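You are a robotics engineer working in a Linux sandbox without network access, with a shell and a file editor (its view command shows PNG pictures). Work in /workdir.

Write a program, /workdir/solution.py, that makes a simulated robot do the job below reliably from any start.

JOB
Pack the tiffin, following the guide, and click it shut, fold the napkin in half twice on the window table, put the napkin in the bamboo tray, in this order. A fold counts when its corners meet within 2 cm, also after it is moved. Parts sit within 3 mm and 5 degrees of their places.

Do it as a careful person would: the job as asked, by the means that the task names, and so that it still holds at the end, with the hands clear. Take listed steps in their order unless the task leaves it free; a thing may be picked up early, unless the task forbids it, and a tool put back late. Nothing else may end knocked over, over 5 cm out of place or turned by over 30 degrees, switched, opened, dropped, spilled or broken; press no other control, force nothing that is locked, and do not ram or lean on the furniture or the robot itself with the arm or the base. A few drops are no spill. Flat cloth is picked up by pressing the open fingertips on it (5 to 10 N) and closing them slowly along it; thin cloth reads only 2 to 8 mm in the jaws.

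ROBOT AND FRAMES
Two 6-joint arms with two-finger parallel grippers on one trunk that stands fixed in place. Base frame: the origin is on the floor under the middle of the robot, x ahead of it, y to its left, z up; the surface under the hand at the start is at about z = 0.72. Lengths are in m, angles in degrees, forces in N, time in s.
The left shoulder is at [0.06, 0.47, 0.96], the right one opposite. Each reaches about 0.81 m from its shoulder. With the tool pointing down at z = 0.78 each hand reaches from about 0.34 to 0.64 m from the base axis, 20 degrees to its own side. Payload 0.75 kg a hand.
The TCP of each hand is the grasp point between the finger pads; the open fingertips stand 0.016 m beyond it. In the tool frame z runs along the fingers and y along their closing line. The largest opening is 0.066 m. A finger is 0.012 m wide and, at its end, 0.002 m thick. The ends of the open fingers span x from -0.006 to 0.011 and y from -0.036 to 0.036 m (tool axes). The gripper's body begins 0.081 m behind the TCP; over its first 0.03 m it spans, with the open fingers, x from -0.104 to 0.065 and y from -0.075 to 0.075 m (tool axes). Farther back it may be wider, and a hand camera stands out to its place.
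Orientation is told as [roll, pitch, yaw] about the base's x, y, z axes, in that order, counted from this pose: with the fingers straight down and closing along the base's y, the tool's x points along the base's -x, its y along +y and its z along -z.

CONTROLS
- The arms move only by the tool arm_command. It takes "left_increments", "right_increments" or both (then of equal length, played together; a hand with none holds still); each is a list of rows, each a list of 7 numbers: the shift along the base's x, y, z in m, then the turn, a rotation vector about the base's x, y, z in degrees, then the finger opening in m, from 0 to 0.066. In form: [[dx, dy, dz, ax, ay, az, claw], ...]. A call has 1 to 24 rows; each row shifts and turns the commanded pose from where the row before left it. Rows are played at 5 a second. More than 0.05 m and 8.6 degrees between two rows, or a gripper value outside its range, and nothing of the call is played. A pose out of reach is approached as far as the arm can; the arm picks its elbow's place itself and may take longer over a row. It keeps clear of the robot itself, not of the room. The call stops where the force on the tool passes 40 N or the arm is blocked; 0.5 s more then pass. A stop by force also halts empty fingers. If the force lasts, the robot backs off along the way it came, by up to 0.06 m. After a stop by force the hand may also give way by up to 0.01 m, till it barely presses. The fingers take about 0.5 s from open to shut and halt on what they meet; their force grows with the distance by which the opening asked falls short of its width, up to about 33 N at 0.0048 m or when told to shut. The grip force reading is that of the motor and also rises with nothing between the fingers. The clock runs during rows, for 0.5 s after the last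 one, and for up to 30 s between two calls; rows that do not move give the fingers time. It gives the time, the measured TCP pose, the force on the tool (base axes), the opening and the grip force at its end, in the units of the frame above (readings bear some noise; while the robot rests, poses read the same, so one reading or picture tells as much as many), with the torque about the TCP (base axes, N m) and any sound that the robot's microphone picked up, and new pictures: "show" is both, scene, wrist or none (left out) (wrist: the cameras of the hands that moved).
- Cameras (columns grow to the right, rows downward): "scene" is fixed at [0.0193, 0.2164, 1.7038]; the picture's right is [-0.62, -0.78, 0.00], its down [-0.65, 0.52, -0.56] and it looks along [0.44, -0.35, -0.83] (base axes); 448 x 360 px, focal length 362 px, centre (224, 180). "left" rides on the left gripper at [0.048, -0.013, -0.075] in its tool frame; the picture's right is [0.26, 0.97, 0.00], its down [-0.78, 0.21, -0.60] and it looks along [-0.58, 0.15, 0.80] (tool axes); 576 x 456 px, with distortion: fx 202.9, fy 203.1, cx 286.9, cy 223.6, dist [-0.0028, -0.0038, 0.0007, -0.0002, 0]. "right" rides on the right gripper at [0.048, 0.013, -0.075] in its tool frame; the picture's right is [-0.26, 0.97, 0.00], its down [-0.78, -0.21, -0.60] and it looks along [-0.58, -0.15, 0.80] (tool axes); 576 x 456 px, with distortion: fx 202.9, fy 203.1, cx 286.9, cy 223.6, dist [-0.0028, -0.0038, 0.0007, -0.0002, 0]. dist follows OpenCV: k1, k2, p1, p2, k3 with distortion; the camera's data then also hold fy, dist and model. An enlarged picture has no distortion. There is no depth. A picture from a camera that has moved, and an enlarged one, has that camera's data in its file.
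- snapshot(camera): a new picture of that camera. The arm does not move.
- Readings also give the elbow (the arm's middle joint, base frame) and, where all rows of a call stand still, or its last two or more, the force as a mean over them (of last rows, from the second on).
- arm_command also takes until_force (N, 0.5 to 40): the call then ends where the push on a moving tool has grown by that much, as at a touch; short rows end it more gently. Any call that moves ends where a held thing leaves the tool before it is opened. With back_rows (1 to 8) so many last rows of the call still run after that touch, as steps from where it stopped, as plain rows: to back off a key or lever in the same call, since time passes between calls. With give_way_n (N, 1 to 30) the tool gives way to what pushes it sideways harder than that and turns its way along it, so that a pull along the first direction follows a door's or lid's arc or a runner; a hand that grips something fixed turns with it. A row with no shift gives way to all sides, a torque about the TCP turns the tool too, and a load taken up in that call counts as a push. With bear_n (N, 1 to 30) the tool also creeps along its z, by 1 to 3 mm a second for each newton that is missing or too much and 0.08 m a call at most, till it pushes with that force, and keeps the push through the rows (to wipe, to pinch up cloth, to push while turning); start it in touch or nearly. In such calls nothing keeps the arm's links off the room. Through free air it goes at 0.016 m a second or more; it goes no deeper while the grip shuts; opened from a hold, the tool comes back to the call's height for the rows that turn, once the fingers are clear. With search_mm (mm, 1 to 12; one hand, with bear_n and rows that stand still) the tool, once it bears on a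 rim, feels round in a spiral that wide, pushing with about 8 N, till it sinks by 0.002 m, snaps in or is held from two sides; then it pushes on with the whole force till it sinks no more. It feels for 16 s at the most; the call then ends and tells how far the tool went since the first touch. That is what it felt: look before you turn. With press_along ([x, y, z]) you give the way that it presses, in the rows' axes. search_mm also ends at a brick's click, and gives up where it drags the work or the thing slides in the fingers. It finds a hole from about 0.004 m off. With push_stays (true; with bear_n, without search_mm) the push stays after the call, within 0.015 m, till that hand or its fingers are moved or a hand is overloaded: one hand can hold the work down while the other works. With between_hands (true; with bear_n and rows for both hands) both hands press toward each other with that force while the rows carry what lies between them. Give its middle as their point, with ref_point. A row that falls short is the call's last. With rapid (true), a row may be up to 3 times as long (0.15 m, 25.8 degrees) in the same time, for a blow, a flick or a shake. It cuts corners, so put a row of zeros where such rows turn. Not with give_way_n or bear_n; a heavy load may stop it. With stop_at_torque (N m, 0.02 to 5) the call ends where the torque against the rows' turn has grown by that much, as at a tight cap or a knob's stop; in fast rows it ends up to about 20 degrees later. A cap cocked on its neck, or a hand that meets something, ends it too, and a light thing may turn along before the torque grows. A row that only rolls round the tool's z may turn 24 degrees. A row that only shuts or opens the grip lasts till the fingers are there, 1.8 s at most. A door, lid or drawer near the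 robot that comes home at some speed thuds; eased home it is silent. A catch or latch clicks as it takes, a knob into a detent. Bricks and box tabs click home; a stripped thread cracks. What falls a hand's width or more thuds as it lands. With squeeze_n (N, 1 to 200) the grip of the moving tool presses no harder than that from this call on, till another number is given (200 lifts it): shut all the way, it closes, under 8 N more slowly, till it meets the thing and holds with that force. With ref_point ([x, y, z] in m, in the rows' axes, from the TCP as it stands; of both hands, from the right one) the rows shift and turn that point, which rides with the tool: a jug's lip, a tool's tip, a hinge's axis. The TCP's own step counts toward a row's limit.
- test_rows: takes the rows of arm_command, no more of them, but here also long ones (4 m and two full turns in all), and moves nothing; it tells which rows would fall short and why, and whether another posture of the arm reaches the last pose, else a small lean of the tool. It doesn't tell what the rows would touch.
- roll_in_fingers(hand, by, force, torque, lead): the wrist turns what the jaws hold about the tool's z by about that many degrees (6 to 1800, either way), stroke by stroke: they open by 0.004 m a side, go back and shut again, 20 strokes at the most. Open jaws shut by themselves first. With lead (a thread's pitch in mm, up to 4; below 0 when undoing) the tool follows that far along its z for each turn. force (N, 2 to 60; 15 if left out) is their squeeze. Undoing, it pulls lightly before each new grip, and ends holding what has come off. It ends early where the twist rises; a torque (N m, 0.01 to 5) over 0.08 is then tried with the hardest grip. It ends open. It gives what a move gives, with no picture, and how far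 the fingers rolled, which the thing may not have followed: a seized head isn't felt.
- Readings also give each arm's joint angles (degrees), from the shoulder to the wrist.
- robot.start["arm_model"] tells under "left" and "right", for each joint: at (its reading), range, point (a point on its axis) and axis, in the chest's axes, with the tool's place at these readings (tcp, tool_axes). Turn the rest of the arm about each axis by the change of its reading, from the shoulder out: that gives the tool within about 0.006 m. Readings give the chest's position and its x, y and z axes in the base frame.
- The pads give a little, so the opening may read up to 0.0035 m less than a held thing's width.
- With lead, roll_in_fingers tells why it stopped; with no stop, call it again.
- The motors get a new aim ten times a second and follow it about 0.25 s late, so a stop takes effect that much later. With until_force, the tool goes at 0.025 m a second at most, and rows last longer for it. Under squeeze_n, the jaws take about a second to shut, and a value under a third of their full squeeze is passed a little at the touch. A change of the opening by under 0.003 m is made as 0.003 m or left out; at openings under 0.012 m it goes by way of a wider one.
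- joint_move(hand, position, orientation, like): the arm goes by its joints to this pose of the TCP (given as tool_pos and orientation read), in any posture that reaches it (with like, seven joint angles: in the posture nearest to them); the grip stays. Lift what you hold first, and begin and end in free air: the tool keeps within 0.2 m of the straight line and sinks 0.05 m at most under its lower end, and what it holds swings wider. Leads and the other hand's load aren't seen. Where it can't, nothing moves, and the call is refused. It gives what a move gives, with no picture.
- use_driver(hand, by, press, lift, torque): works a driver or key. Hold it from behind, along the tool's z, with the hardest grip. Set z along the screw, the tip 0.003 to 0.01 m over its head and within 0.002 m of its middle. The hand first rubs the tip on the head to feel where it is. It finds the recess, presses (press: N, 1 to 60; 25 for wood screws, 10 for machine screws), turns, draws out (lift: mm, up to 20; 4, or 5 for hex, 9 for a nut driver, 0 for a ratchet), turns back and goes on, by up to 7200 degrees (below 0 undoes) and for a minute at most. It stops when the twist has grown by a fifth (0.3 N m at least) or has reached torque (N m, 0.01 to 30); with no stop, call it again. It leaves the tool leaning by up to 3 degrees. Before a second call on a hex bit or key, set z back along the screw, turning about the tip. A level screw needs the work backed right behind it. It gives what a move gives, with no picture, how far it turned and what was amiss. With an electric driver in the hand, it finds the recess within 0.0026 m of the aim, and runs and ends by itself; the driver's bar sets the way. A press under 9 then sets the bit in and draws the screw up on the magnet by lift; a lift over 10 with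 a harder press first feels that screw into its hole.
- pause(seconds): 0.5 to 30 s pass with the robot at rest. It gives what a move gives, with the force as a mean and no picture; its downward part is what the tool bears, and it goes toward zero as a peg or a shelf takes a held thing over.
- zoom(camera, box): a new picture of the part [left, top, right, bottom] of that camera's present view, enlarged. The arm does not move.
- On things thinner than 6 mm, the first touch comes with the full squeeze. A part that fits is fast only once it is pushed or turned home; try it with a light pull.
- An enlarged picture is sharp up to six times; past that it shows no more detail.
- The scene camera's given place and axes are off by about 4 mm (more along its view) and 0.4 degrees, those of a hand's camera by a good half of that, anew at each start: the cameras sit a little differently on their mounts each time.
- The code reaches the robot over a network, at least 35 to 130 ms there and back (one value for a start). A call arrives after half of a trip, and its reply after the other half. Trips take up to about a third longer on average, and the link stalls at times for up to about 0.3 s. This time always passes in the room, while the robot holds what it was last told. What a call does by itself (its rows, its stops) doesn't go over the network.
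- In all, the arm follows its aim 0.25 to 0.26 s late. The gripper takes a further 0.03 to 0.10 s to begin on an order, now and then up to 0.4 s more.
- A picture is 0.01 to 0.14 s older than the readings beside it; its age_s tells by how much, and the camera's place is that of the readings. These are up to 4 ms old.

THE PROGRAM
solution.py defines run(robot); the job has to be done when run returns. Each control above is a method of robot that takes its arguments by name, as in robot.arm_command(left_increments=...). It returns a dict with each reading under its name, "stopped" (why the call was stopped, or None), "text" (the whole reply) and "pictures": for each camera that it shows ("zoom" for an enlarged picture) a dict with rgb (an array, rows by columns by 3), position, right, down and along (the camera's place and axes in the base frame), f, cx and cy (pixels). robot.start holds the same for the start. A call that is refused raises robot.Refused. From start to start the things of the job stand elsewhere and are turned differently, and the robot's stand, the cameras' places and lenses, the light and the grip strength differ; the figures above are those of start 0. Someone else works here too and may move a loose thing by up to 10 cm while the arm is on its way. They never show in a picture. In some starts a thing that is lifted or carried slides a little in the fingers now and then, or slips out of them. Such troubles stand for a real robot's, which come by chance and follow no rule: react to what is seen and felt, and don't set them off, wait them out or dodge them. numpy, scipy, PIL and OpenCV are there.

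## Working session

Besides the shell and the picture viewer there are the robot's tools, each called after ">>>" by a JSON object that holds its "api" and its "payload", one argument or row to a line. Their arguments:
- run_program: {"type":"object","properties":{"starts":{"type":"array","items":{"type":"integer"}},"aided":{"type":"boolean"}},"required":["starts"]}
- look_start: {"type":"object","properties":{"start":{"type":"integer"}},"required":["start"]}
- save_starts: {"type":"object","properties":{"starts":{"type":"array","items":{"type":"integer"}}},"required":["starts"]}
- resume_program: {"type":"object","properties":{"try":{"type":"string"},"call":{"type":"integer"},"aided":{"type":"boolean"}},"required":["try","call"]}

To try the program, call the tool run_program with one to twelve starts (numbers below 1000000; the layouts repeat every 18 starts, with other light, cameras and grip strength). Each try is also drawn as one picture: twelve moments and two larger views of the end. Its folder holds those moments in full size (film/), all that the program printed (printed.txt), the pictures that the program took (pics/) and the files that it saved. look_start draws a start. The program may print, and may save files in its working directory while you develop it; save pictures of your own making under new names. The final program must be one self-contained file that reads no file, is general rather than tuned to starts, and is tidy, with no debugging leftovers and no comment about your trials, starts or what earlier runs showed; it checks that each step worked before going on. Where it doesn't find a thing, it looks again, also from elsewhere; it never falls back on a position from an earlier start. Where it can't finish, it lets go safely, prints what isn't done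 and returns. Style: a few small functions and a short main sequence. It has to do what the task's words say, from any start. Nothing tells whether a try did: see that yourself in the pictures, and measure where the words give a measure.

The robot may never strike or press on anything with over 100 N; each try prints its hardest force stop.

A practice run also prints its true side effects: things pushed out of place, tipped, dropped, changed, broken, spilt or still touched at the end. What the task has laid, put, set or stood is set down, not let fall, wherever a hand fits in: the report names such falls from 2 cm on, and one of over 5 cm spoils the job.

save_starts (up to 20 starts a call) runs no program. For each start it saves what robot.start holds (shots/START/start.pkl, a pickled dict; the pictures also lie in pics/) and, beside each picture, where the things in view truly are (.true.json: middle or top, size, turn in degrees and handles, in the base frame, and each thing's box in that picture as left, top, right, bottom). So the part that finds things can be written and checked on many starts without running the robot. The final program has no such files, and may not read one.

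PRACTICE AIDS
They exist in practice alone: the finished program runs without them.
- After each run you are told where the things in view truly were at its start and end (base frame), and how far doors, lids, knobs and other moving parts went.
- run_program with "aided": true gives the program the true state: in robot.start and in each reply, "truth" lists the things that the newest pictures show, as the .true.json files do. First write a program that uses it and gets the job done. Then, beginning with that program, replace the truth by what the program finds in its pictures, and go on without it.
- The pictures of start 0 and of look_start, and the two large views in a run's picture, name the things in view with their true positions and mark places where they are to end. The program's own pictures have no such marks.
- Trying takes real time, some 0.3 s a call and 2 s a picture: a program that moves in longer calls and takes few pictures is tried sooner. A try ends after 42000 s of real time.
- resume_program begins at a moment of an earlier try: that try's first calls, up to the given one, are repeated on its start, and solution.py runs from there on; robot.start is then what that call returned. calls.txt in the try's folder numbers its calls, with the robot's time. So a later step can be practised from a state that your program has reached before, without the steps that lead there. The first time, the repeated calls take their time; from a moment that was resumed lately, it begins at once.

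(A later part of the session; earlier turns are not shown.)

View /workdir/v/b.png

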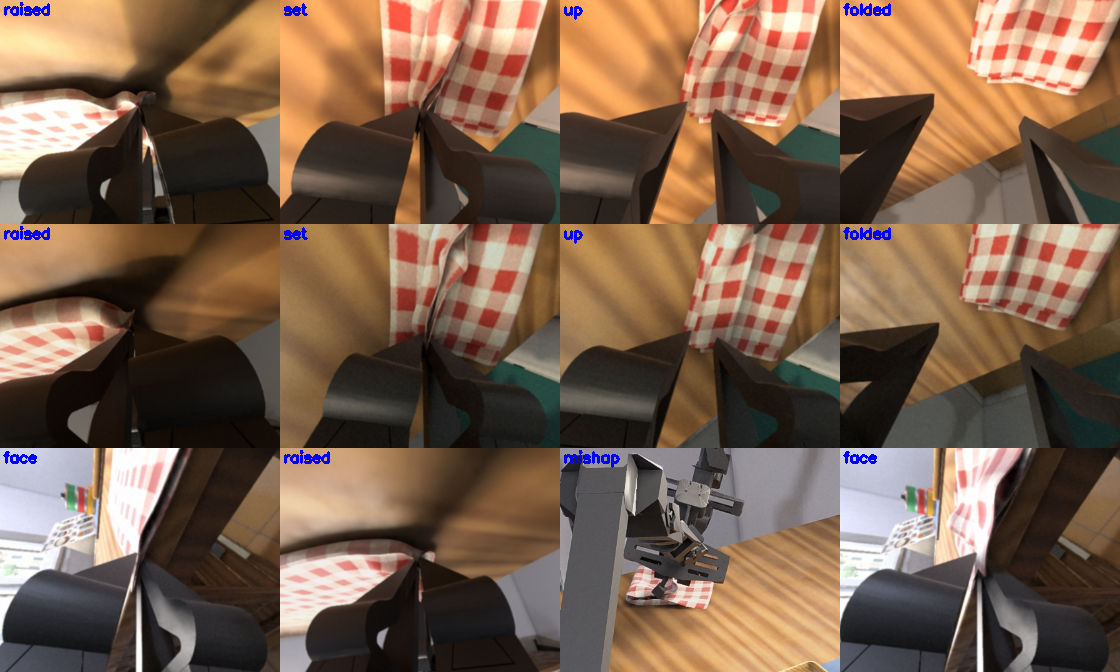

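View /workdir/v/a.png

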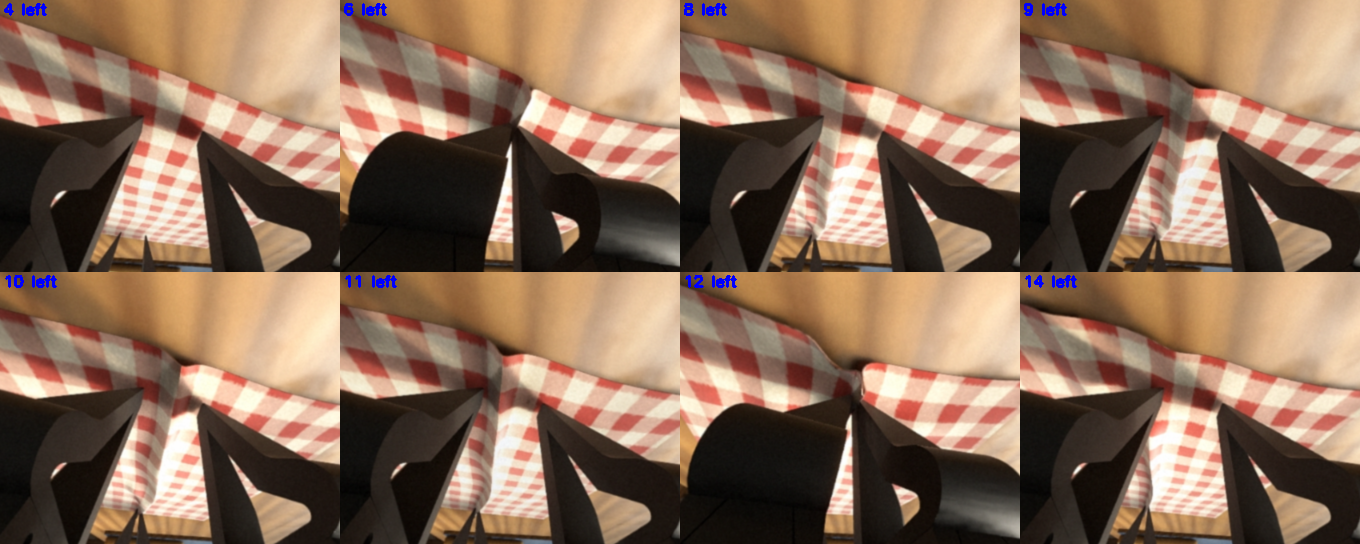

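```bash
cd /workdir
cat > an52.py <<'E'
import re,glob,sys,numpy as np
rows=[]
for f in sorted(sum([glob.glob('runs/%s_start*/printed.txt'%r) for r in sys.argv[1:]],[])):
    t=open(f).read(); m=re.search(r'end (-?\d+) w([\d.]+) far (\S+) (-?\d+) d(\d+) far (\S+) (-?\d+) d(\d+) far (\S+) \S+ d(\d+) moved (\S+) b\d+ set (\S+) up (\S+)',t)
    if not m or '160_start37' in f: continue
    g=[np.array(eval(x)) for x in m.groups()]; f2=np.array(eval(re.search(r'F2 (\S+)',t)[1])); o=(f2-g[11]).mean(0); w=np.radians(g[6]); h=np.array([np.cos(w),np.sin(w)])
    rows.append((o[0],'%s end %d w%.1f d%d %d>%d shift %+.0f moved %+.0f over %+.0f %+.0f'%(f[5:8]+f[14:].split('/')[0].rjust(3),g[0],g[1],g[4],g[3],g[6],(g[8]-g[2])@h,g[10]@h,o[0],o[1])))
for r in sorted(rows): print(r[1])
E
python3 an52.py 152 153 157 160 162; cat > an48.py <<'E'
from off import *
import sys,glob
out=[]
for f in sorted(glob.glob('f1/*.pkl'))+['runs/162_start61/state.pkl']:
    d=load(f,int(re.search(r'start(\d+)',f)[1]),slice(6,8) if 'runs' in f else slice(0,2)); o=[]
    for v in d.views:
        rgb=sample(v.rgb,v.project(at(v.from_tool(TIP+[.02,0,0]),TABLE_Z)+np.vstack([ring(r,0,24) for r in (.004,.006,.008)])))
        o.append(np.percentile((rgb[:,1]-rgb[:,2])/(rgb.sum(1)+20),80))
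    out.append((round(max(o),3),f[-12:]))
print(*[(float(a),b) for a,b in sorted(out)[::-1][:8]])
E
python3 an48.py
```

```text
152 14 end 4 w2.0 d93 -52>-57 shift +11 moved +4 over +8 +4
160 51 end 7 w2.2 d94 -48>-45 shift -1 moved -4 over +10 +4
162 59 end 8 w2.0 d88 -55>-56 shift -0 moved +7 over +10 -4
160 46 end 9 w1.6 d100 -52>-50 shift -0 moved +7 over +12 -2
162 56 end -3 w1.9 d95 -50>-49 shift -2 moved +2 over +12 +2
157 30 end 7 w2.3 d107 -49>-49 shift -11 moved +6 over +12 -2
162 53 end 12 w2.0 d88 -51>-49 shift -1 moved +3 over +13 -2
160 43 end 6 w1.5 d94 -54>-53 shift +2 moved +4 over +14 -3
153 10 end 8 w1.5 d99 -50>-49 shift -0 moved +7 over +14 +1
160 45 end 0 w2.9 d87 -50>-49 shift -2 moved +7 over +14 -10
162 54 end 8 w1.8 d95 -52>-57 shift +8 moved +9 over +14 +2
153  6 end 4 w2.0 d96 -51>-50 shift +0 moved +6 over +16 -6
162 57 end 9 w2.2 d98 -48>-46 shift -1 moved +1 over +16 +1
160 52 end -8 w7.7 d101 -58>-59 shift +2 moved +9 over +16 -3
152  7 end 13 w1.9 d79 -59>-60 shift +1 moved -1 over +18 -0
153 15 end -5 w2.2 d91 -52>-52 shift -1 moved -4 over +18 -0
153 17 end 4 w1.9 d80 -46>-45 shift -1 moved +1 over +18 -2
157 31 end 3 w1.7 d109 -53>-53 shift +1 moved +6 over +18 +4
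157 41 end 1 w2.0 d87 -53>-53 shift -1 moved +5 over +18 -0
162 55 end 2 w2.0 d99 -46>-44 shift +0 moved +2 over +18 +2
157 44 end 3 w2.7 d99 -49>-48 shift -1 moved +2 over +20 -2
157 39 end 6 w1.5 d90 -46>-45 shift -1 moved +4 over +24 -6
160 42 end 21 w2.0 d90 -56>-61 shift +9 moved +10 over +24 -2
153  1 end 1 w2.1 d84 -49>-48 shift -1 moved -2 over +25 -1
160 40 end -3 w2.1 d84 -58>-58 shift +0 moved +4 over +25 -6
152 11 end 20 w1.6 d87 -61>-65 shift +4 moved +15 over +28 -6
157 36 end 4 w1.9 d82 -54>-54 shift -1 moved +10 over +32 -6
157 32 end 6 w1.9 d87 -45>-38 shift +1 moved +4 over +34 -4
162 62 end 18 w2.1 d87 -45>-46 shift -1 moved +5 over +37 +2
162 60 end -2 w2.1 d76 -53>-53 shift -2 moved +5 over +40 -7
(0.14399999380111694, '_start37.pkl') (0.125, '3_start6.pkl') (0.09099999815225601, '_start61.pkl') (0.06499999761581421, '_start11.pkl') (0.057999998331069946, '_start26.pkl') (0.05700000002980232, '_start51.pkl') (0.05700000002980232, '_start42.pkl') (0.054999999701976776, '2_start3.pkl')
```

```bash
cd /workdir && python3 - <<'E'
s=open('src/70_napkin.py').read()
s=s.replace('''        self.points, self.bare = self.plan.xy[self.mask], self.plan.xy[votes < 0]
''','''        self.points = self.plan.xy[self.mask]
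''')
s=s.replace('''    notch = np.linalg.norm(Cloth([view], arm.tip, 0.06).bare - (arm.tip + 0.02 * arm.rot[:, 0])[:2], axis=1) < 0.008
    DEBUG("gathered", arm, behind, ahead, notch.sum())
    return arm.width > 0.0008 and abs(ahead - behind) < 0.007 and not (strict and notch.sum() > 16)
''','''    rgb = sample(view.rgb, view.project(at(arm.tip + 0.02 * arm.rot[:, 0], TABLE_Z) + ring(0.0065)))
    wood = (rgb[:, 1] - rgb[:, 2]) / (rgb.sum(1) + 20) > 0.115
    DEBUG("gathered", arm, behind, ahead, wood.sum())
    return arm.width > 0.0008 and abs(ahead - behind) < 0.007 and not (strict and wood.mean() > 0.2)
''')
s=s.replace('for strict in (True, True, False):','for strict in (True, False, False):')
s=s.replace('(0.05, 0.1, 0.4), (0.095, 0.16, 0.7),','(0.045, 0.1, 0.4), (0.083, 0.156, 0.7),')
open('src/70_napkin.py','w').write(s)
s=open('src/20_arm.py').read()
s=s.replace('''        for lean in np.arange(0, 1.0, 0.04):
            pose = tip_pose(tip, leaning(lean, toward) @ rot)
            q = self.posture(*pose, margin=0.1)
            if q is not None and q[2] > 0.7:
''','''        for bend, lean in product((0.7, 0.55, 0.35), np.arange(0, 1.0, 0.04)):
            pose = tip_pose(tip, leaning(lean, toward) @ rot)
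            q = self.posture(*pose, margin=0.1)
            if q is not None and q[2] > bend:
''')
open('src/20_arm.py','w').write(s)
E
./build.sh; cat > an53.py <<'E'
from off import *
d=load('f2/160_start40.pkl',40); L,R=d.L,d.R
for far,w in (((.46,.182),-50),((.48,.195),-45),((.491,.213),-36),((.505,.205),-36),((.51,.225),-30)):
  o=[]
  for inward,h,lean in ((0,.07,.25),(INSET,.038,.31),(INSET,.007,.36)):
    p,r=hem_poses(L,R,beside(at(far,0),D(w),-.011-h,inward)+h*UP,D(w),lean)[R]; q=R.posture(p,r)
    o+=['%.3f'%gap(p+r@TIP,R.shoulder),None if q is None else q[[2,4]].round(2),'l%d'%np.degrees(np.arccos(-r[2,2])),'low %d'%(1e3*((p+hand_points(0)[0][-120:]@r.T)[:,2].min()-.72))]
  print(far,w,*o)
for f,k in (('f1/160_start37.pkl',0),('runs/162_start61/state.pkl',6),('f1/153_start2.pkl',0)):
    v=load(f,1,slice(k,k+1)).views[0]; rgb=sample(v.rgb,v.project(at(v.from_tool(TIP+[.02,0,0]),TABLE_Z)+ring(.0065))); print(((rgb[:,1]-rgb[:,2])/(rgb.sum(1)+20)>.115).mean())
E
python3 an53.py
```

```text
(0.46, 0.182) -50 0.725 [0.73 0.57] l41 low 85 0.699 [0.84 0.58] l36 low 64 0.687 [0.96 0.44] l37 low 29
(0.48, 0.195) -45 0.736 [0.82 0.37] l48 low 70 0.713 [0.88 0.42] l43 low 49 0.704 [1.02 0.25] l48 low 4
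(0.491, 0.213) -36 0.741 [0.84 0.31] l52 low 63 0.723 [0.97 0.28] l53 low 27 0.719 None l37 low 29
(0.505, 0.205) -36 0.740 [0.84 0.31] l52 low 63 0.723 [0.96 0.29] l53 low 27 0.720 None l37 low 29
(0.51, 0.225) -30 0.751 None l34 low 101 0.737 None l36 low 64 0.737 None l37 low 29
0.7638888888888888
0.0
0.0
```

```bash
cd /workdir && cat src/70_napkin*
```

```text
# ---------------------------------------------------------------- the napkin

NAPKIN, CHECKS = 0.26, 0.028                   # its side, and the period of its pattern
TABLE_EDGE = 0.22                              # from the board's middle to the table's near edge
PRESS = dict(bear_n=9, press_along=[0, 0, -1])
LIGHT_PRESS = dict(PRESS, bear_n=4)

# The first fold: the opening for the pinch, where the crease is laid, from which way, and the path (way, height, lean).
RIDGE, FIRST_END, FIRST_WAY = 0.035, np.array([0.372, -0.005, TABLE_Z]), np.radians(-160)
BRUSH = ((-0.185, 0.145, 0.25), (-0.18, 0.13, 0.25), (-0.1, 0.105, 0.25), (-0.06, 0.085, 0.25), (-0.02, 0.055, 0.2), (0, 0.014, 0.15))

# The second fold: its way, the hands' leans from each other, and the path that lifts the hem (backward, height, lean).
SECOND_WAY, APART = np.radians(-60), (-0.33, 0.56)
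LIFT = ((0, 0.04, 0.1), (0.045, 0.1, 0.4), (0.083, 0.156, 0.7), (0.115, 0.125, 0.7), (0.107, 0.1, 0.6), (0.08, 0.07, 0.25))
STUB, INSET, SPAN = 0.021, 0.013, 0.067        # the left fingertips: from the hem, from the open edge, from the right ones

# The path that draws the napkin into the tray (from its middle, height, lean).
INTO_TRAY = ((-0.16, 0.18, 0), (-0.15, 0.127, 0), (-0.1, 0.087, 0.1), (-0.06, 0.057, 0.2), (-0.02, 0.037, 0.3),
             (0.025, 0.012, 0.4), (0.04, 0.009, 0.7))

# The rectangle round the napkin. Once folded, its axes point away from the open corner, the first one near these bearings.
Box = namedtuple("Box", "middle sides angle axes")
BEARINGS = (0.0, FIRST_WAY, np.radians(148))


class Cloth:
    """Where some views show the napkin, on a plan round a point."""

    def __init__(self, views, centre, half=0.16, z=TABLE_Z + 0.002):
        self.plan = Plan(centre[:2], half, 0.001)
        votes = sum(self.vote(view, z) for view in views)
        mask = cv2.morphologyEx(np.uint8(votes > 0), cv2.MORPH_OPEN, disc(2))
        _, patches, sizes, _ = cv2.connectedComponentsWithStats(cv2.morphologyEx(mask, cv2.MORPH_CLOSE, disc(4)))
        self.mask = (patches > 0) & (sizes[patches, cv2.CC_STAT_AREA] > 1000)
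        self.points = self.plan.xy[self.mask]
        if not len(self.points):
            raise Mishap("the napkin is not in sight")
        rim = self.mask & (cv2.dilate(np.uint8((votes < 0) & ~self.mask), disc(1)) > 0)
        slope = np.stack(np.gradient(cv2.GaussianBlur(np.float32(self.mask), (0, 0), 3)), -1)
        self.rim, self.outward = self.plan.xy[rim], -unit(slope[rim] + 1e-9)

    def vote(self, view, z):
        """Above 0 for cloth (red checks, and what is not as yellow as wood beside them), below 0 for none."""
        rgb, seen = self.plan.lay(view, view.rgb, z)
        red, green, blue = np.moveaxis(rgb, 2, 0)
        total = rgb.sum(2) + 20
        seen = (seen > 0.5) & (total > 0.3 * np.percentile(total, 95))
        yellow = (green - blue) / total
        checks = cv2.erode(np.uint8(seen & ((red - 2 * green + blue) / total > 0.1)), disc(2))
        if checks.sum() < 50:
            return -1.0 * seen
        near = cv2.dilate(checks, disc(26)) > 0
        pale = np.median(yellow[seen & (cv2.morphologyEx(checks, cv2.MORPH_CLOSE, disc(14)) > 0)])
        wood = np.float32(seen & (yellow > pale + 0.025))
        around = cv2.blur(yellow * wood, (61, 61)) / (cv2.blur(wood, (61, 61)) + 1e-6)
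        cloth = near & (yellow < pale + np.maximum(0.025, 0.5 * (around - pale)))
        return seen * np.where(cloth | (checks > 0), 1.0, -0.9)

    def recentre(self, box):
        """A box's middle, moved so that its sides lie on the edges in sight."""
        middle = box.middle
        for axis, half in zip(box.axes, box.sides / 2):
            facing, along = self.outward @ axis[:2], (self.rim - middle[:2]) @ axis[:2]
            shifts = [np.median(along[sign * facing > 0.9]) - sign * half for sign in (1, -1) if (sign * facing > 0.9).sum() > 25]
            if shifts:                                                # where the checks fade in the glare, an edge is false
                middle = middle + axis * (np.mean(shifts) if np.ptp(shifts) < 0.015 else min(shifts, key=abs))
        return middle

    def box(self, near):
        """The rectangle that fits it, with its first axis near a bearing."""
        angle = near + wrap(np.angle(((self.outward @ [1, 1j]) ** 4).sum()) / 4 - near, np.pi / 2)
        axes = turn(angle * UP).T[:2]
        along = self.points @ axes[:, :2].T
        low, high = np.percentile(along, [5, 95], axis=0)
        return Box(at((low + high) / 2 @ axes, TABLE_Z), (high - low) / 0.9, angle, axes)


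def redness(view, point, ahead, steps, across):
    """How red the table looks, and whether it is seen, on a grid of steps ahead of a point and across."""
    grid = at(point, TABLE_Z + 0.001) + steps[:, None, None] * ahead + across[:, None] * np.cross(UP, ahead)
    pixels = view.project(grid)
    rgb = sample(view.rgb, pixels)
    return rgb @ [1, -2, 1] / (rgb.sum(2) + 20), sample(view.free, pixels) > 0.5


def stripes(view, point, ahead, span):
    """How far a point lies past the beginning of a red stripe, judged from the checks within a span of it."""
    steps, across = np.arange(-span, span, 0.001), np.arange(-0.03, 0.03, 0.001)
    red, seen = redness(view, point, ahead, steps, across)
    phases = 2 * np.pi / CHECKS * np.stack(np.meshgrid(steps, across, indexing="ij"), -1)[seen]
    waves = np.linalg.lstsq(np.c_[np.sin(phases), np.cos(phases), np.ones(len(phases))], red[seen], rcond=None)[0]
    return np.arctan2(waves[2], waves[0]) * CHECKS / (2 * np.pi)


def hem(view, point, outward):
    """How far outward of a point the checks end."""
    steps, across = np.arange(-0.045, 0.045, 0.001), np.arange(-0.021, 0.021, 0.001)
    red, seen = redness(view, point, outward, steps, across)
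    red, count = np.minimum(red, 0.12), seen.sum(1, keepdims=True) + 1e-6
    pattern = (np.abs(red - (red * seen).sum(1, keepdims=True) / count) * seen / count).sum(1)
    clear = count[:, 0] > 26
    last = np.cumsum(clear * np.clip(pattern - 0.018, -0.005, 0.008)).argmax()
    if not 5 < last < len(steps) - 4 or not clear[last - 2:last + 4].all():
        raise Mishap("the napkin's edge is not in sight")
    return steps[last]


def weave(view, point, way):
    """The bearing, near a guess, along which the checks run round a point."""
    steps, ways = np.arange(-0.036, 0.0361, 0.002), way + np.radians(np.arange(-20, 20.1, 0.5))
    red, seen = redness(view, point, heading(0), steps, steps)
    places, red = np.stack(np.meshgrid(steps, steps, indexing="ij"), -1)[seen], np.minimum(red[seen], 0.12)
    strength = sum(np.abs((red - red.mean()) @ np.exp(2j * np.pi / CHECKS * places @ [np.cos(ways + a), np.sin(ways + a)])) for a in (0, np.pi / 2))
    return ways[strength.argmax()]


def find_corner(view, corner, way, end):
    """An open corner near a guess, at the far (1) or near (-1) end of the doubled napkin; and the way that this lies."""
    for _ in range(2):
        way = weave(view, corner - 0.04 * (end * heading(way) + heading(way + np.pi / 2)), way)
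        outwards = end * heading(way), heading(way + np.pi / 2)
        for outward, other in (outwards, outwards[::-1]):
            corner = corner + outward * hem(view, corner - 0.026 * other, outward)
    return corner, way


def table_edge(arm):
    """A point of the table's free left edge, and its bearing: a line that two views show at the same place."""
    plan, slants, arm.opening = Plan((0.45, 0.32), (0.12, 0.08), 0.001), np.radians(np.arange(-4, 4.1, 0.5)), OPEN
    for x in (0.38, 0.43):
        scores = []
        for y, z in ((0.2, 0.93), (0.28, 0.9)):
            arm.move(*arm.reaching(np.array([x, y, z]), hand_pose(0)))
            view = look(arm)
            layers, seen = plan.lay(view, view.layers, TABLE_Z)
            step = np.minimum(np.linalg.norm(np.gradient(layers, axis=1), axis=2), 0.1) * cv2.erode(seen, disc(2))
            i, j = np.indices(step.shape)
            scores.append([map_coordinates(step, [i, j + slant * (i - len(i) // 2)], order=1).mean(0) for slant in slants])
        score = np.min(scores, 0)
        k, j = np.unravel_index(score.argmax(), score.shape)
        DEBUG("table", plan.xy[len(i) // 2, j], slants[k], score.max() / np.median(score))
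        if score.max() > 4 * np.median(score):
            return at(plan.xy[len(i) // 2, j], TABLE_Z), slants[k]
    raise Trouble("the table's edge is not to be found")


def folds(box):
    """How often the napkin is folded, by its size; None if it lies in no such shape."""
    for count, sides in enumerate(((1, 1), (0.5, 1), (0.5, 0.5))):
        if np.abs(box.sides - NAPKIN * np.array(sides)).max() < 0.03:
            return count


def survey(arm, guess):
    """The napkin's box from two views of one hand, taken over it; and the first view."""
    arm.opening = OPEN
    for elsewhere in ([0.4, -0.05], [0.4, 0.2], [0.55, 0.1], [0.3, 0.05], [0.45, 0.1]):
        views = []
        for yaw in (0.0, -np.pi / 2):
            spot = arm.shoulder + limited(at(guess - 0.03 * heading(yaw) - arm.shoulder, 0), 0.56)
            arm.move(*arm.reaching(at(spot, TABLE_Z + 0.22), hand_pose(yaw)))
            views.append(look(arm))
        centre, guess = guess, at(elsewhere, TABLE_Z)
        with suppress(Mishap):
            cloth = Cloth(views, centre, 0.33)
            box = cloth.box(BEARINGS[folds(cloth.box(FIRST_WAY)) or 0])
            DEBUG("survey", box)
            if gap(box.middle, centre) < 0.08:
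                return box, views[0]
            guess = box.middle
    raise Trouble("the napkin is not to be found")


def hover(poses, box, red):
    """Bring the hands over their poses, and correct these by the edges and the stripes seen from there."""
    for arm, (pos, rot) in poses.items():
        arm.move(*arm.reaching(pos + rot @ TIP + 0.18 * UP, rot))
    settle({arm: arm.reaching(pos + rot @ TIP + 0.09 * UP, rot) for arm, (pos, rot) in poses.items()}, 0.01)
    better = {}
    for arm, (pos, rot) in poses.items():
        view = look(arm)
        shift = Cloth([view], arm.tip, 0.19).recentre(box) - box.middle
        DEBUG("hover", {arm: shift})
        if np.linalg.norm(shift) > 0.025:
            raise Mishap("the napkin has moved")
        better[arm] = pos + shift - red * stripes(view, pos + shift + rot @ TIP, red, 0.042), rot
    return better


def lift_off(arms, height):
    """Take the push off pressing hands and raise them straight up."""
    goals = {arm: arm.pos + height * UP for arm in arms}
    play({arm: [[*0.004 * unit(at(arm.pos - arm.shoulder, 0)) + 0.012 * UP, 0, 0, 0, arm.opening]] for arm in arms})
    for _ in range(16):
        if low := [arm for arm in arms if arm.pos[2] < goals[arm][2] - 0.0015]:
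            play({arm: [[*at(0.5 * (goals[arm] - arm.pos), max(0.003, height / 2)), 0, 0, 0, arm.opening]] for arm in low})


def rock(slopes, push):
    """Turn pressed hands about their fingertips till the lines between these have such slopes; give the slopes and heights."""
    rows = {}
    for arm, slope in slopes.items():
        spin = (slope - arm.rot[2, 1]) * np.cross(arm.rot[:, 1], UP)
        rows[arm] = [[*np.cross(arm.rot @ TIP, spin), *np.degrees(spin), arm.opening]] + [[0] * 6 + [arm.opening]] * 2
    play(rows, **push)
    return np.array([(arm.rot[2, 1], arm.tip[2]) for arm in slopes]).T


def even_out(arms, push, tilt):
    """Rock pressed hands to feel where they stand lowest, on both fingertips, and leave them so or tilted from there."""
    (up, first), (down, second) = [rock(dict.fromkeys(arms, slope), push) for slope in (0.055, -0.055)]
    level = np.clip((up + down) / 2 - (first - second) / [arm.opening + 0.004 for arm in arms], -0.04, 0.04) + tilt
    for _ in range(3):
        if np.abs(rock(dict(zip(arms, level)), push)[0] - level).max() < 0.005:
            break
    DEBUG("level", arms, level)


def press_on(poses, push=PRESS, tilt=0.0):
    """Set the open fingertips on the cloth at these poses and, unless tilt is None, level them."""
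    creep = {arm: 0.004 * unit(at(pos - arm.shoulder, 0)) for arm, (pos, _) in poses.items()}
    for height in (0.03, 0.014):
        settle({arm: (pos - creep[arm] + height * UP, rot) for arm, (pos, rot) in poses.items()}, height / 8)
    play({arm: [[*-creep[arm] / 9, 0, 0, 0, arm.opening]] * 9 for arm in poses}, **push)
    if tilt is not None:
        even_out(poses, push, tilt)


def press_astride(poses, red):
    """Press the fingertips on, evenly on both sides of a middle line where a red stripe begins."""
    for tolerance in (0.003, 0.0035, 0.004, CHECKS):
        press_on(poses)
        misses = {arm: stripes(look(arm), arm.tip, red, 0.042) for arm in poses}
        DEBUG("pressed", misses)
        poses = {arm: (pos - 0.7 * misses[arm] * red, rot) for arm, (pos, rot) in poses.items() if abs(misses[arm]) > tolerance}
        if not poses:
            return
        lift_off(poses, 0.016)


def stroke(openings):
    """Move each hand's pressed fingertips through its openings."""
    play({arm: [[0] * 6 + [width] for width in widths] for arm, widths in openings.items()}, **PRESS)
    for arm, widths in openings.items():
        arm.opening = widths[-1]


def pinch_layer(arms, thickness=0.004):
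    """With the fingertips pressed on, pinch up a single layer."""
    stroke({arm: [*np.arange(arm.opening - 0.004, 0.0105, -0.004), 0, 0, 0] for arm in arms})
    for _ in range(3):
        if halted := [arm for arm in arms if arm.width > thickness]:
            DEBUG("shut", arms, [])
            stroke({arm: (0.026, 0.026, 0, 0, 0) for arm in halted})
    DEBUG("shut", arms, [])


def good_ridge(arm, red, strict):
    """Whether a pinch has taken up as much cloth as it should; if strict, also whether its ridge runs on to the edge."""
    view = look(arm)
    behind, ahead = (wrap(stripes(view, arm.tip + side * 0.04 * red, red, 0.021) - side * 0.056, CHECKS) for side in (-1, 1))
    rgb = sample(view.rgb, view.project(at(arm.tip + 0.02 * arm.rot[:, 0], TABLE_Z) + ring(0.0065)))
    wood = (rgb[:, 1] - rgb[:, 2]) / (rgb.sum(1) + 20) > 0.115
    DEBUG("gathered", arm, behind, ahead, wood.sum())
    return arm.width > 0.0008 and abs(ahead - behind) < 0.007 and not (strict and wood.mean() > 0.2)


def carry(holds, ahead, places, step=0.02):
    """Take what the hands hold through places: each a point for its middle, a turn and a backward lean. Give the last poses.

    holds gives each hand's fingertips and orientation for the middle at the origin and no turn. The hands
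    lean, also for their reach, about the held crease, which lies across the bearing `ahead`.
    """
    ways = {arm: [] for arm in holds}
    for point, spin, lean in places:
        for arm, (tip, rot) in holds.items():
            tip, toward = point + turn(spin * UP) @ tip, ahead + spin
            rot = leaning(-lean, toward) @ turn(spin * UP) @ rot
            ways[arm].append(arm.reaching(tip, rot, toward + np.pi * (heading(toward) @ (tip - arm.shoulder) < 0)))
< truncated lines 283-416 >
...ng = 0.034
    press_on({arm: tip_pose(edge + (depth - arm.opening / 2) * inward, rot)}, tilt=0.025 * rot[:, 1] @ inward)
    widths = [*np.arange(0.03, 0.0105, -0.004), 0, 0]
    play({arm: [[*0.0025 * inward, 0, 0, 0, width] for width in widths] + [[0] * 7] * 2}, **PRESS)
    arm.opening = 0.0
    lift_off([arm], 0.01)
    DEBUG("raised", arm)
    return 0.0005 < arm.width < 0.003 or arm.width > 0.006            # between these, the edge has doubled over


def pinch_hem(arm, rot, spot, way):
    """Pinch the hem near this point, found by sight."""
    ahead = heading(way)
    for depth in (0.025, 0.029, 0.037):
        arm.opening = OPEN
        arm.move(*arm.reaching(spot + 0.035 * ahead + 0.06 * UP, rot))
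        shift = hem(look(arm), beside(spot, way, 0, -0.014), -ahead)
        DEBUG("end", shift)
        if pinch_edge(arm, rot, spot - shift * ahead, ahead, depth):
            return
        arm.grip(0.03, 3)
        arm.move(arm.pos + 0.03 * UP)
    raise Mishap("the napkin's hem is not in the fingers")


def hem_poses(left, right, tip, way, lean):
    """Both hands' poses on the taut hem, the left fingertips at tip: leant apart, and backward as far as the reach allows."""
    rots = [leaning(-lean, way) @ hand_pose(way + np.pi / 2, side, way + np.pi / 2) for side in APART]
    return {left: left.reaching(tip, rots[0], way),
            right: right.reaching(tip - (SPAN + 0.01) * heading(way + np.pi / 2) + 0.002 * UP, rots[1])}


def lay_over(left, right, way):
    """Lift the held hem, which draws the far end nearer, and lay it on that end; give that corner and the way."""
    start, back, way = left.tip, -heading(way - 0.15), way - 0.08
    poses = [hem_poses(left, right, at(start + length * back, TABLE_Z + height), way, lean) for length, height, lean in LIFT]
    sweep({arm: [both[arm] for both in poses] for arm in (left, right)}, 0.015)
    for inward, height, lean in ((0, 0.07, 0.25), (INSET, 0.038, 0.31), (INSET, 0.007, 0.36)):
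        view = look(left)
        points = Cloth([view], left.tip + 0.08 * heading(way), 0.1).points
        far = at(points[(points @ heading(way + np.pi / 4)[:2]).argmax()], TABLE_Z)
        way = weave(view, beside(far, way, -0.04, 0.04), way) if height > 0.01 else way
        DEBUG("far", far, way)
        spot = beside(far, way, -0.011 - height, inward)              # on this slope the flap neither pleats nor drags
        settle(hem_poses(left, right, spot + height * UP, way, lean), 0.002 + height / 20)
    DEBUG("set", left, way)
    return far, way


def slip_out(arms, way):
    """Open a little and withdraw forward, so that the standing hem falls that way."""
    for opening, ahead, rise in ((0.008, 0.007, 0.006), (0.02, 0.016, 0.01), (0.02, 0.015, 0.012)):
        for arm in arms:
            arm.opening = opening
        sweep({arm: [arm.reaching(arm.tip + ahead * heading(way) + rise * UP, arm.rot, way)] for arm in arms}, 0.005)


def smooth(arm, spot, way):
    """Hold the cloth down with one fingertip while the other strokes the standing hem flat."""
    arm.opening = 0.012
    press_on({arm: arm.reaching(spot, hand_pose(way + np.pi / 2, 0.06, way), way)}, LIGHT_PRESS, tilt=None)
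    widths = np.arange(0.018, 0.061, 0.006)
    play({arm: [[*0.003 * heading(way), 0, 0, 0, width] for width in widths]}, **LIGHT_PRESS)
    arm.opening = widths[-1]
    lift_off([arm], 0.016)


def second_fold(left, right, box, near):
    """Take the doubled napkin's left end in both hands and lay it on the other end; give its middle."""
    corner, way = overhang(left, box, near, STUB + 0.004)
    pinch_faces(left, beside(corner, way, STUB, INSET), way)
    draw_back(left, right, corner, way, beside(np.array([max(near + 0.02, 0.295), 0.125, 0]), SECOND_WAY, 0, -NAPKIN / 2))
    way, corner = SECOND_WAY, beside(left.tip, SECOND_WAY, -STUB, -INSET)
    DEBUG("back", corner, way)
    rots = [hand_pose(way + np.pi / 2, side, way + np.pi / 2) for side in APART]
    left.move(*tip_pose(at(left.tip, TABLE_Z + 0.01), rots[0]), step=0.01)
    pinch_hem(right, rots[1], beside(corner, way, 0, INSET + SPAN), way)
    far, way = lay_over(left, right, way)
    slip_out((left, right), way)
    DEBUG("up", left, way)
    right.move(*right.reaching(right.tip + 0.06 * UP + 0.08 * heading(way - 0.5), right.rot))
    smooth(left, beside(far, way, -0.048, 0.018), way)
    left.opening = OPEN
    left.move(*left.reaching(far + 0.075 * UP, hand_pose(way + np.pi / 2)))
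    DEBUG("folded", far, way)
    return beside(far, way, -NAPKIN / 4, NAPKIN / 4)


def hand_over(left, right):
    """Lift the napkin by the held corner and pass it to the right hand, which takes all four layers beside the left."""
    start, steps = left.tip, ([0, -0.01, 0.04], [-0.02, -0.05, 0.12], [-0.02, -0.08, 0.21])
    sweep({left: [left.reaching(start + step, left.rot) for step in steps]}, 0.015)
    left.move(*tip_pose(np.array([0.4, 0.0, 0.94]), hand_pose(-np.pi / 2, 0.75, -np.pi / 2)), step=0.02, within=0.004)
    (inward, _, down), rot = left.rot.T, left.rot @ turn([0, np.pi / 2, 0])
    right.opening = OPEN
    right.move(*tip_pose(left.tip + 0.013 * down - 0.08 * inward, rot), within=0.003)
    DEBUG("see", "before", right)
    for depth, least in ((0, 0.0024), (0.01, 0.0005)):
        right.move(*tip_pose(left.tip + (0.013 + depth / 3) * down + depth * inward, rot), step=0.01, within=0.0015)
        right.grip(0.0, 6, squeeze_n=200)
        DEBUG("passed", right)
        if right.width > least:
            left.grip(0.014, 2)
            left.move(left.pos - 0.06 * down, step=0.01)
            return park(left)
        right.grip(0.04, 2)
    raise Mishap("the napkin is not in the right hand")


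def put_napkin(bench, tray):
    """Draw the hanging napkin over the tray's right rim, lay it flat inside and let go."""
    arm = bench.arm

    def pose(along, height, lean):
        return tip_pose(at(tray.pos + along * heading(way) + 0.022 * heading(way + np.pi / 2), TRAY_FLOOR + height), hand_pose(way - np.pi / 2, -lean, way))

    way = np.pi / 2
    for _ in range(3):
        place = tray.pos
        arm.move(*pose(0, 0.19, 0), step=0.02)
        if bench.confirm(tray, look(arm)) and gap(place, tray.pos) < 0.03:
            break
    DEBUG("entry", tray)
    way = wrap(tray.yaw, np.pi / 2) + np.pi / 2
    sweep({arm: [pose(*place) for place in INTO_TRAY]}, 0.012)
    settle({arm: pose(*INTO_TRAY[-1])}, 0.003)
    DEBUG("laid", way)
    slip_out([arm], way)
    arm.move(arm.pos + 0.1 * UP)
    DEBUG("stowed", way)


def start_over(left, right, mishap):
    print(f"napkin: {mishap}; trying again")
    DEBUG("mishap", mishap)
    retire(right)
    retire(left)


def fold_napkin(left, right, near):
    """Fold the napkin twice, going by how it is seen to lie; give its box."""
    box, view = survey(left, np.array([near + 0.2, 0.1, TABLE_Z]))
    for _ in range(8):
        guess = box.middle
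        if folds(box) is None:
            raise Trouble("the napkin is crumpled")
        if folds(box) == 2:
            return box
        try:
            if folds(box) == 1:
                guess = second_fold(left, right, box, near)
            elif line_ends(left, right, box):
                first_fold(left, right, box, box.axes[0] * np.sign(CHECKS / 4 - abs(stripes(view, box.middle, box.axes[0], 0.1))))
                guess = FIRST_END - 0.06 * heading(FIRST_WAY)
            else:
                guess = np.array([max(0.39, near + 0.16), 0.08, TABLE_Z])
                shift = guess - box.middle
                slide_napkin(left, left.reaching(box.middle + 0.07 * unit(shift), hand_pose(wrap(bearing(shift), np.pi))), shift)
        except Mishap as mishap:
            start_over(left, right, mishap)
        park(right)
        box, view = survey(left, guess)
    raise Trouble("the napkin does not let itself be folded")


def fetch_napkin(left, right, box, near):
    """Take the folded napkin by its four corners at the table's edge, and pass it to the right hand."""
    for _ in range(3):
        guess = box.middle
        try:
            corner, way = overhang(left, box, near, STUB + 0.007)
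            guess = beside(corner, way, NAPKIN / 4, NAPKIN / 4)
            pinch_faces(left, beside(corner, way, STUB + 0.003, 0.027), way)
            return hand_over(left, right)
        except Mishap as mishap:
            start_over(left, right, mishap)
        box, _ = survey(left, guess)
        if folds(box) != 2:
            break
    raise Trouble("the folded napkin cannot be taken")


def stow_napkin(bench):
    """Lay the held napkin in the tray, and see that it lies folded and well inside."""
    arm, (tray,) = bench.arm, bench.all("tray")
    put_napkin(bench, tray)
    for _ in range(3):
        view = look_down(bench, tray.pos, TRAY_FLOOR + 0.17)
        bench.confirm(tray, view)
        box = Cloth([view], tray.pos, 0.11, TRAY_FLOOR + 0.004).box(tray.yaw)
        shift = at(tray.pos - box.middle, 0)
        DEBUG("in tray", box, shift)
        if folds(box) != 2:
            break
        if np.abs(box.axes @ shift).max() < 0.025:
            return
        slide_napkin(arm, arm.reaching(at(box.middle + 0.03 * unit(shift), TRAY_FLOOR), arm.rot), shift)
    raise Trouble("the napkin does not lie folded in the tray")
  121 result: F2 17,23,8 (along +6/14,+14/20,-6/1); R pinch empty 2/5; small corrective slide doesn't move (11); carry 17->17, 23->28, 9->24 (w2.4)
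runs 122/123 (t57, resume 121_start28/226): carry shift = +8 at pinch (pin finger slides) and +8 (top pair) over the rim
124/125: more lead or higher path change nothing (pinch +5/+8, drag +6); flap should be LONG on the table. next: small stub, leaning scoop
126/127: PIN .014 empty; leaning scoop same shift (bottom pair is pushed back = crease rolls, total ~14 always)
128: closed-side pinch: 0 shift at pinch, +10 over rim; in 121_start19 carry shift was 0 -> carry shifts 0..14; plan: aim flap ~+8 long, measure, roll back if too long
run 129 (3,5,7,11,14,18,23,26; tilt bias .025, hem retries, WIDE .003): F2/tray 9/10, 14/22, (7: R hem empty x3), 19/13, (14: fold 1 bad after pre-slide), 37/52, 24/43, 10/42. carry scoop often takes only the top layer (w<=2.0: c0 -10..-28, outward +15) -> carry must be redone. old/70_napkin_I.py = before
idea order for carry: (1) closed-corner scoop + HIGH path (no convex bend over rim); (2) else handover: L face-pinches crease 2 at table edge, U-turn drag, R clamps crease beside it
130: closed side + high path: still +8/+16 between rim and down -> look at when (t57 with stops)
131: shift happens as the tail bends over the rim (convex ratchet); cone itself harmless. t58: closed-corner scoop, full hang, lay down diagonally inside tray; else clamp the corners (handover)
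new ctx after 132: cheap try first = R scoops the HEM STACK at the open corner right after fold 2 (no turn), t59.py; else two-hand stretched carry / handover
137 (t59, resume 135_start3/258): hem-stack scoop depth .025 takes only the top pair
138: deeper hem-stack scoop jams. -> HANDOVER: turn +69 (open side to +y), reuse overhang/pinch_corner, hang, R face-pinches hem stack ~50mm from corner, drags over -y rim toward +y, lean .7 (old/70_napkin_J.py = before)
139: 33mm overhang of 4 layers droops -> jam; keep 20
140: handover itself works; L stub 17 missed the top layer -> overhang 30, wide-open pinch from below
```

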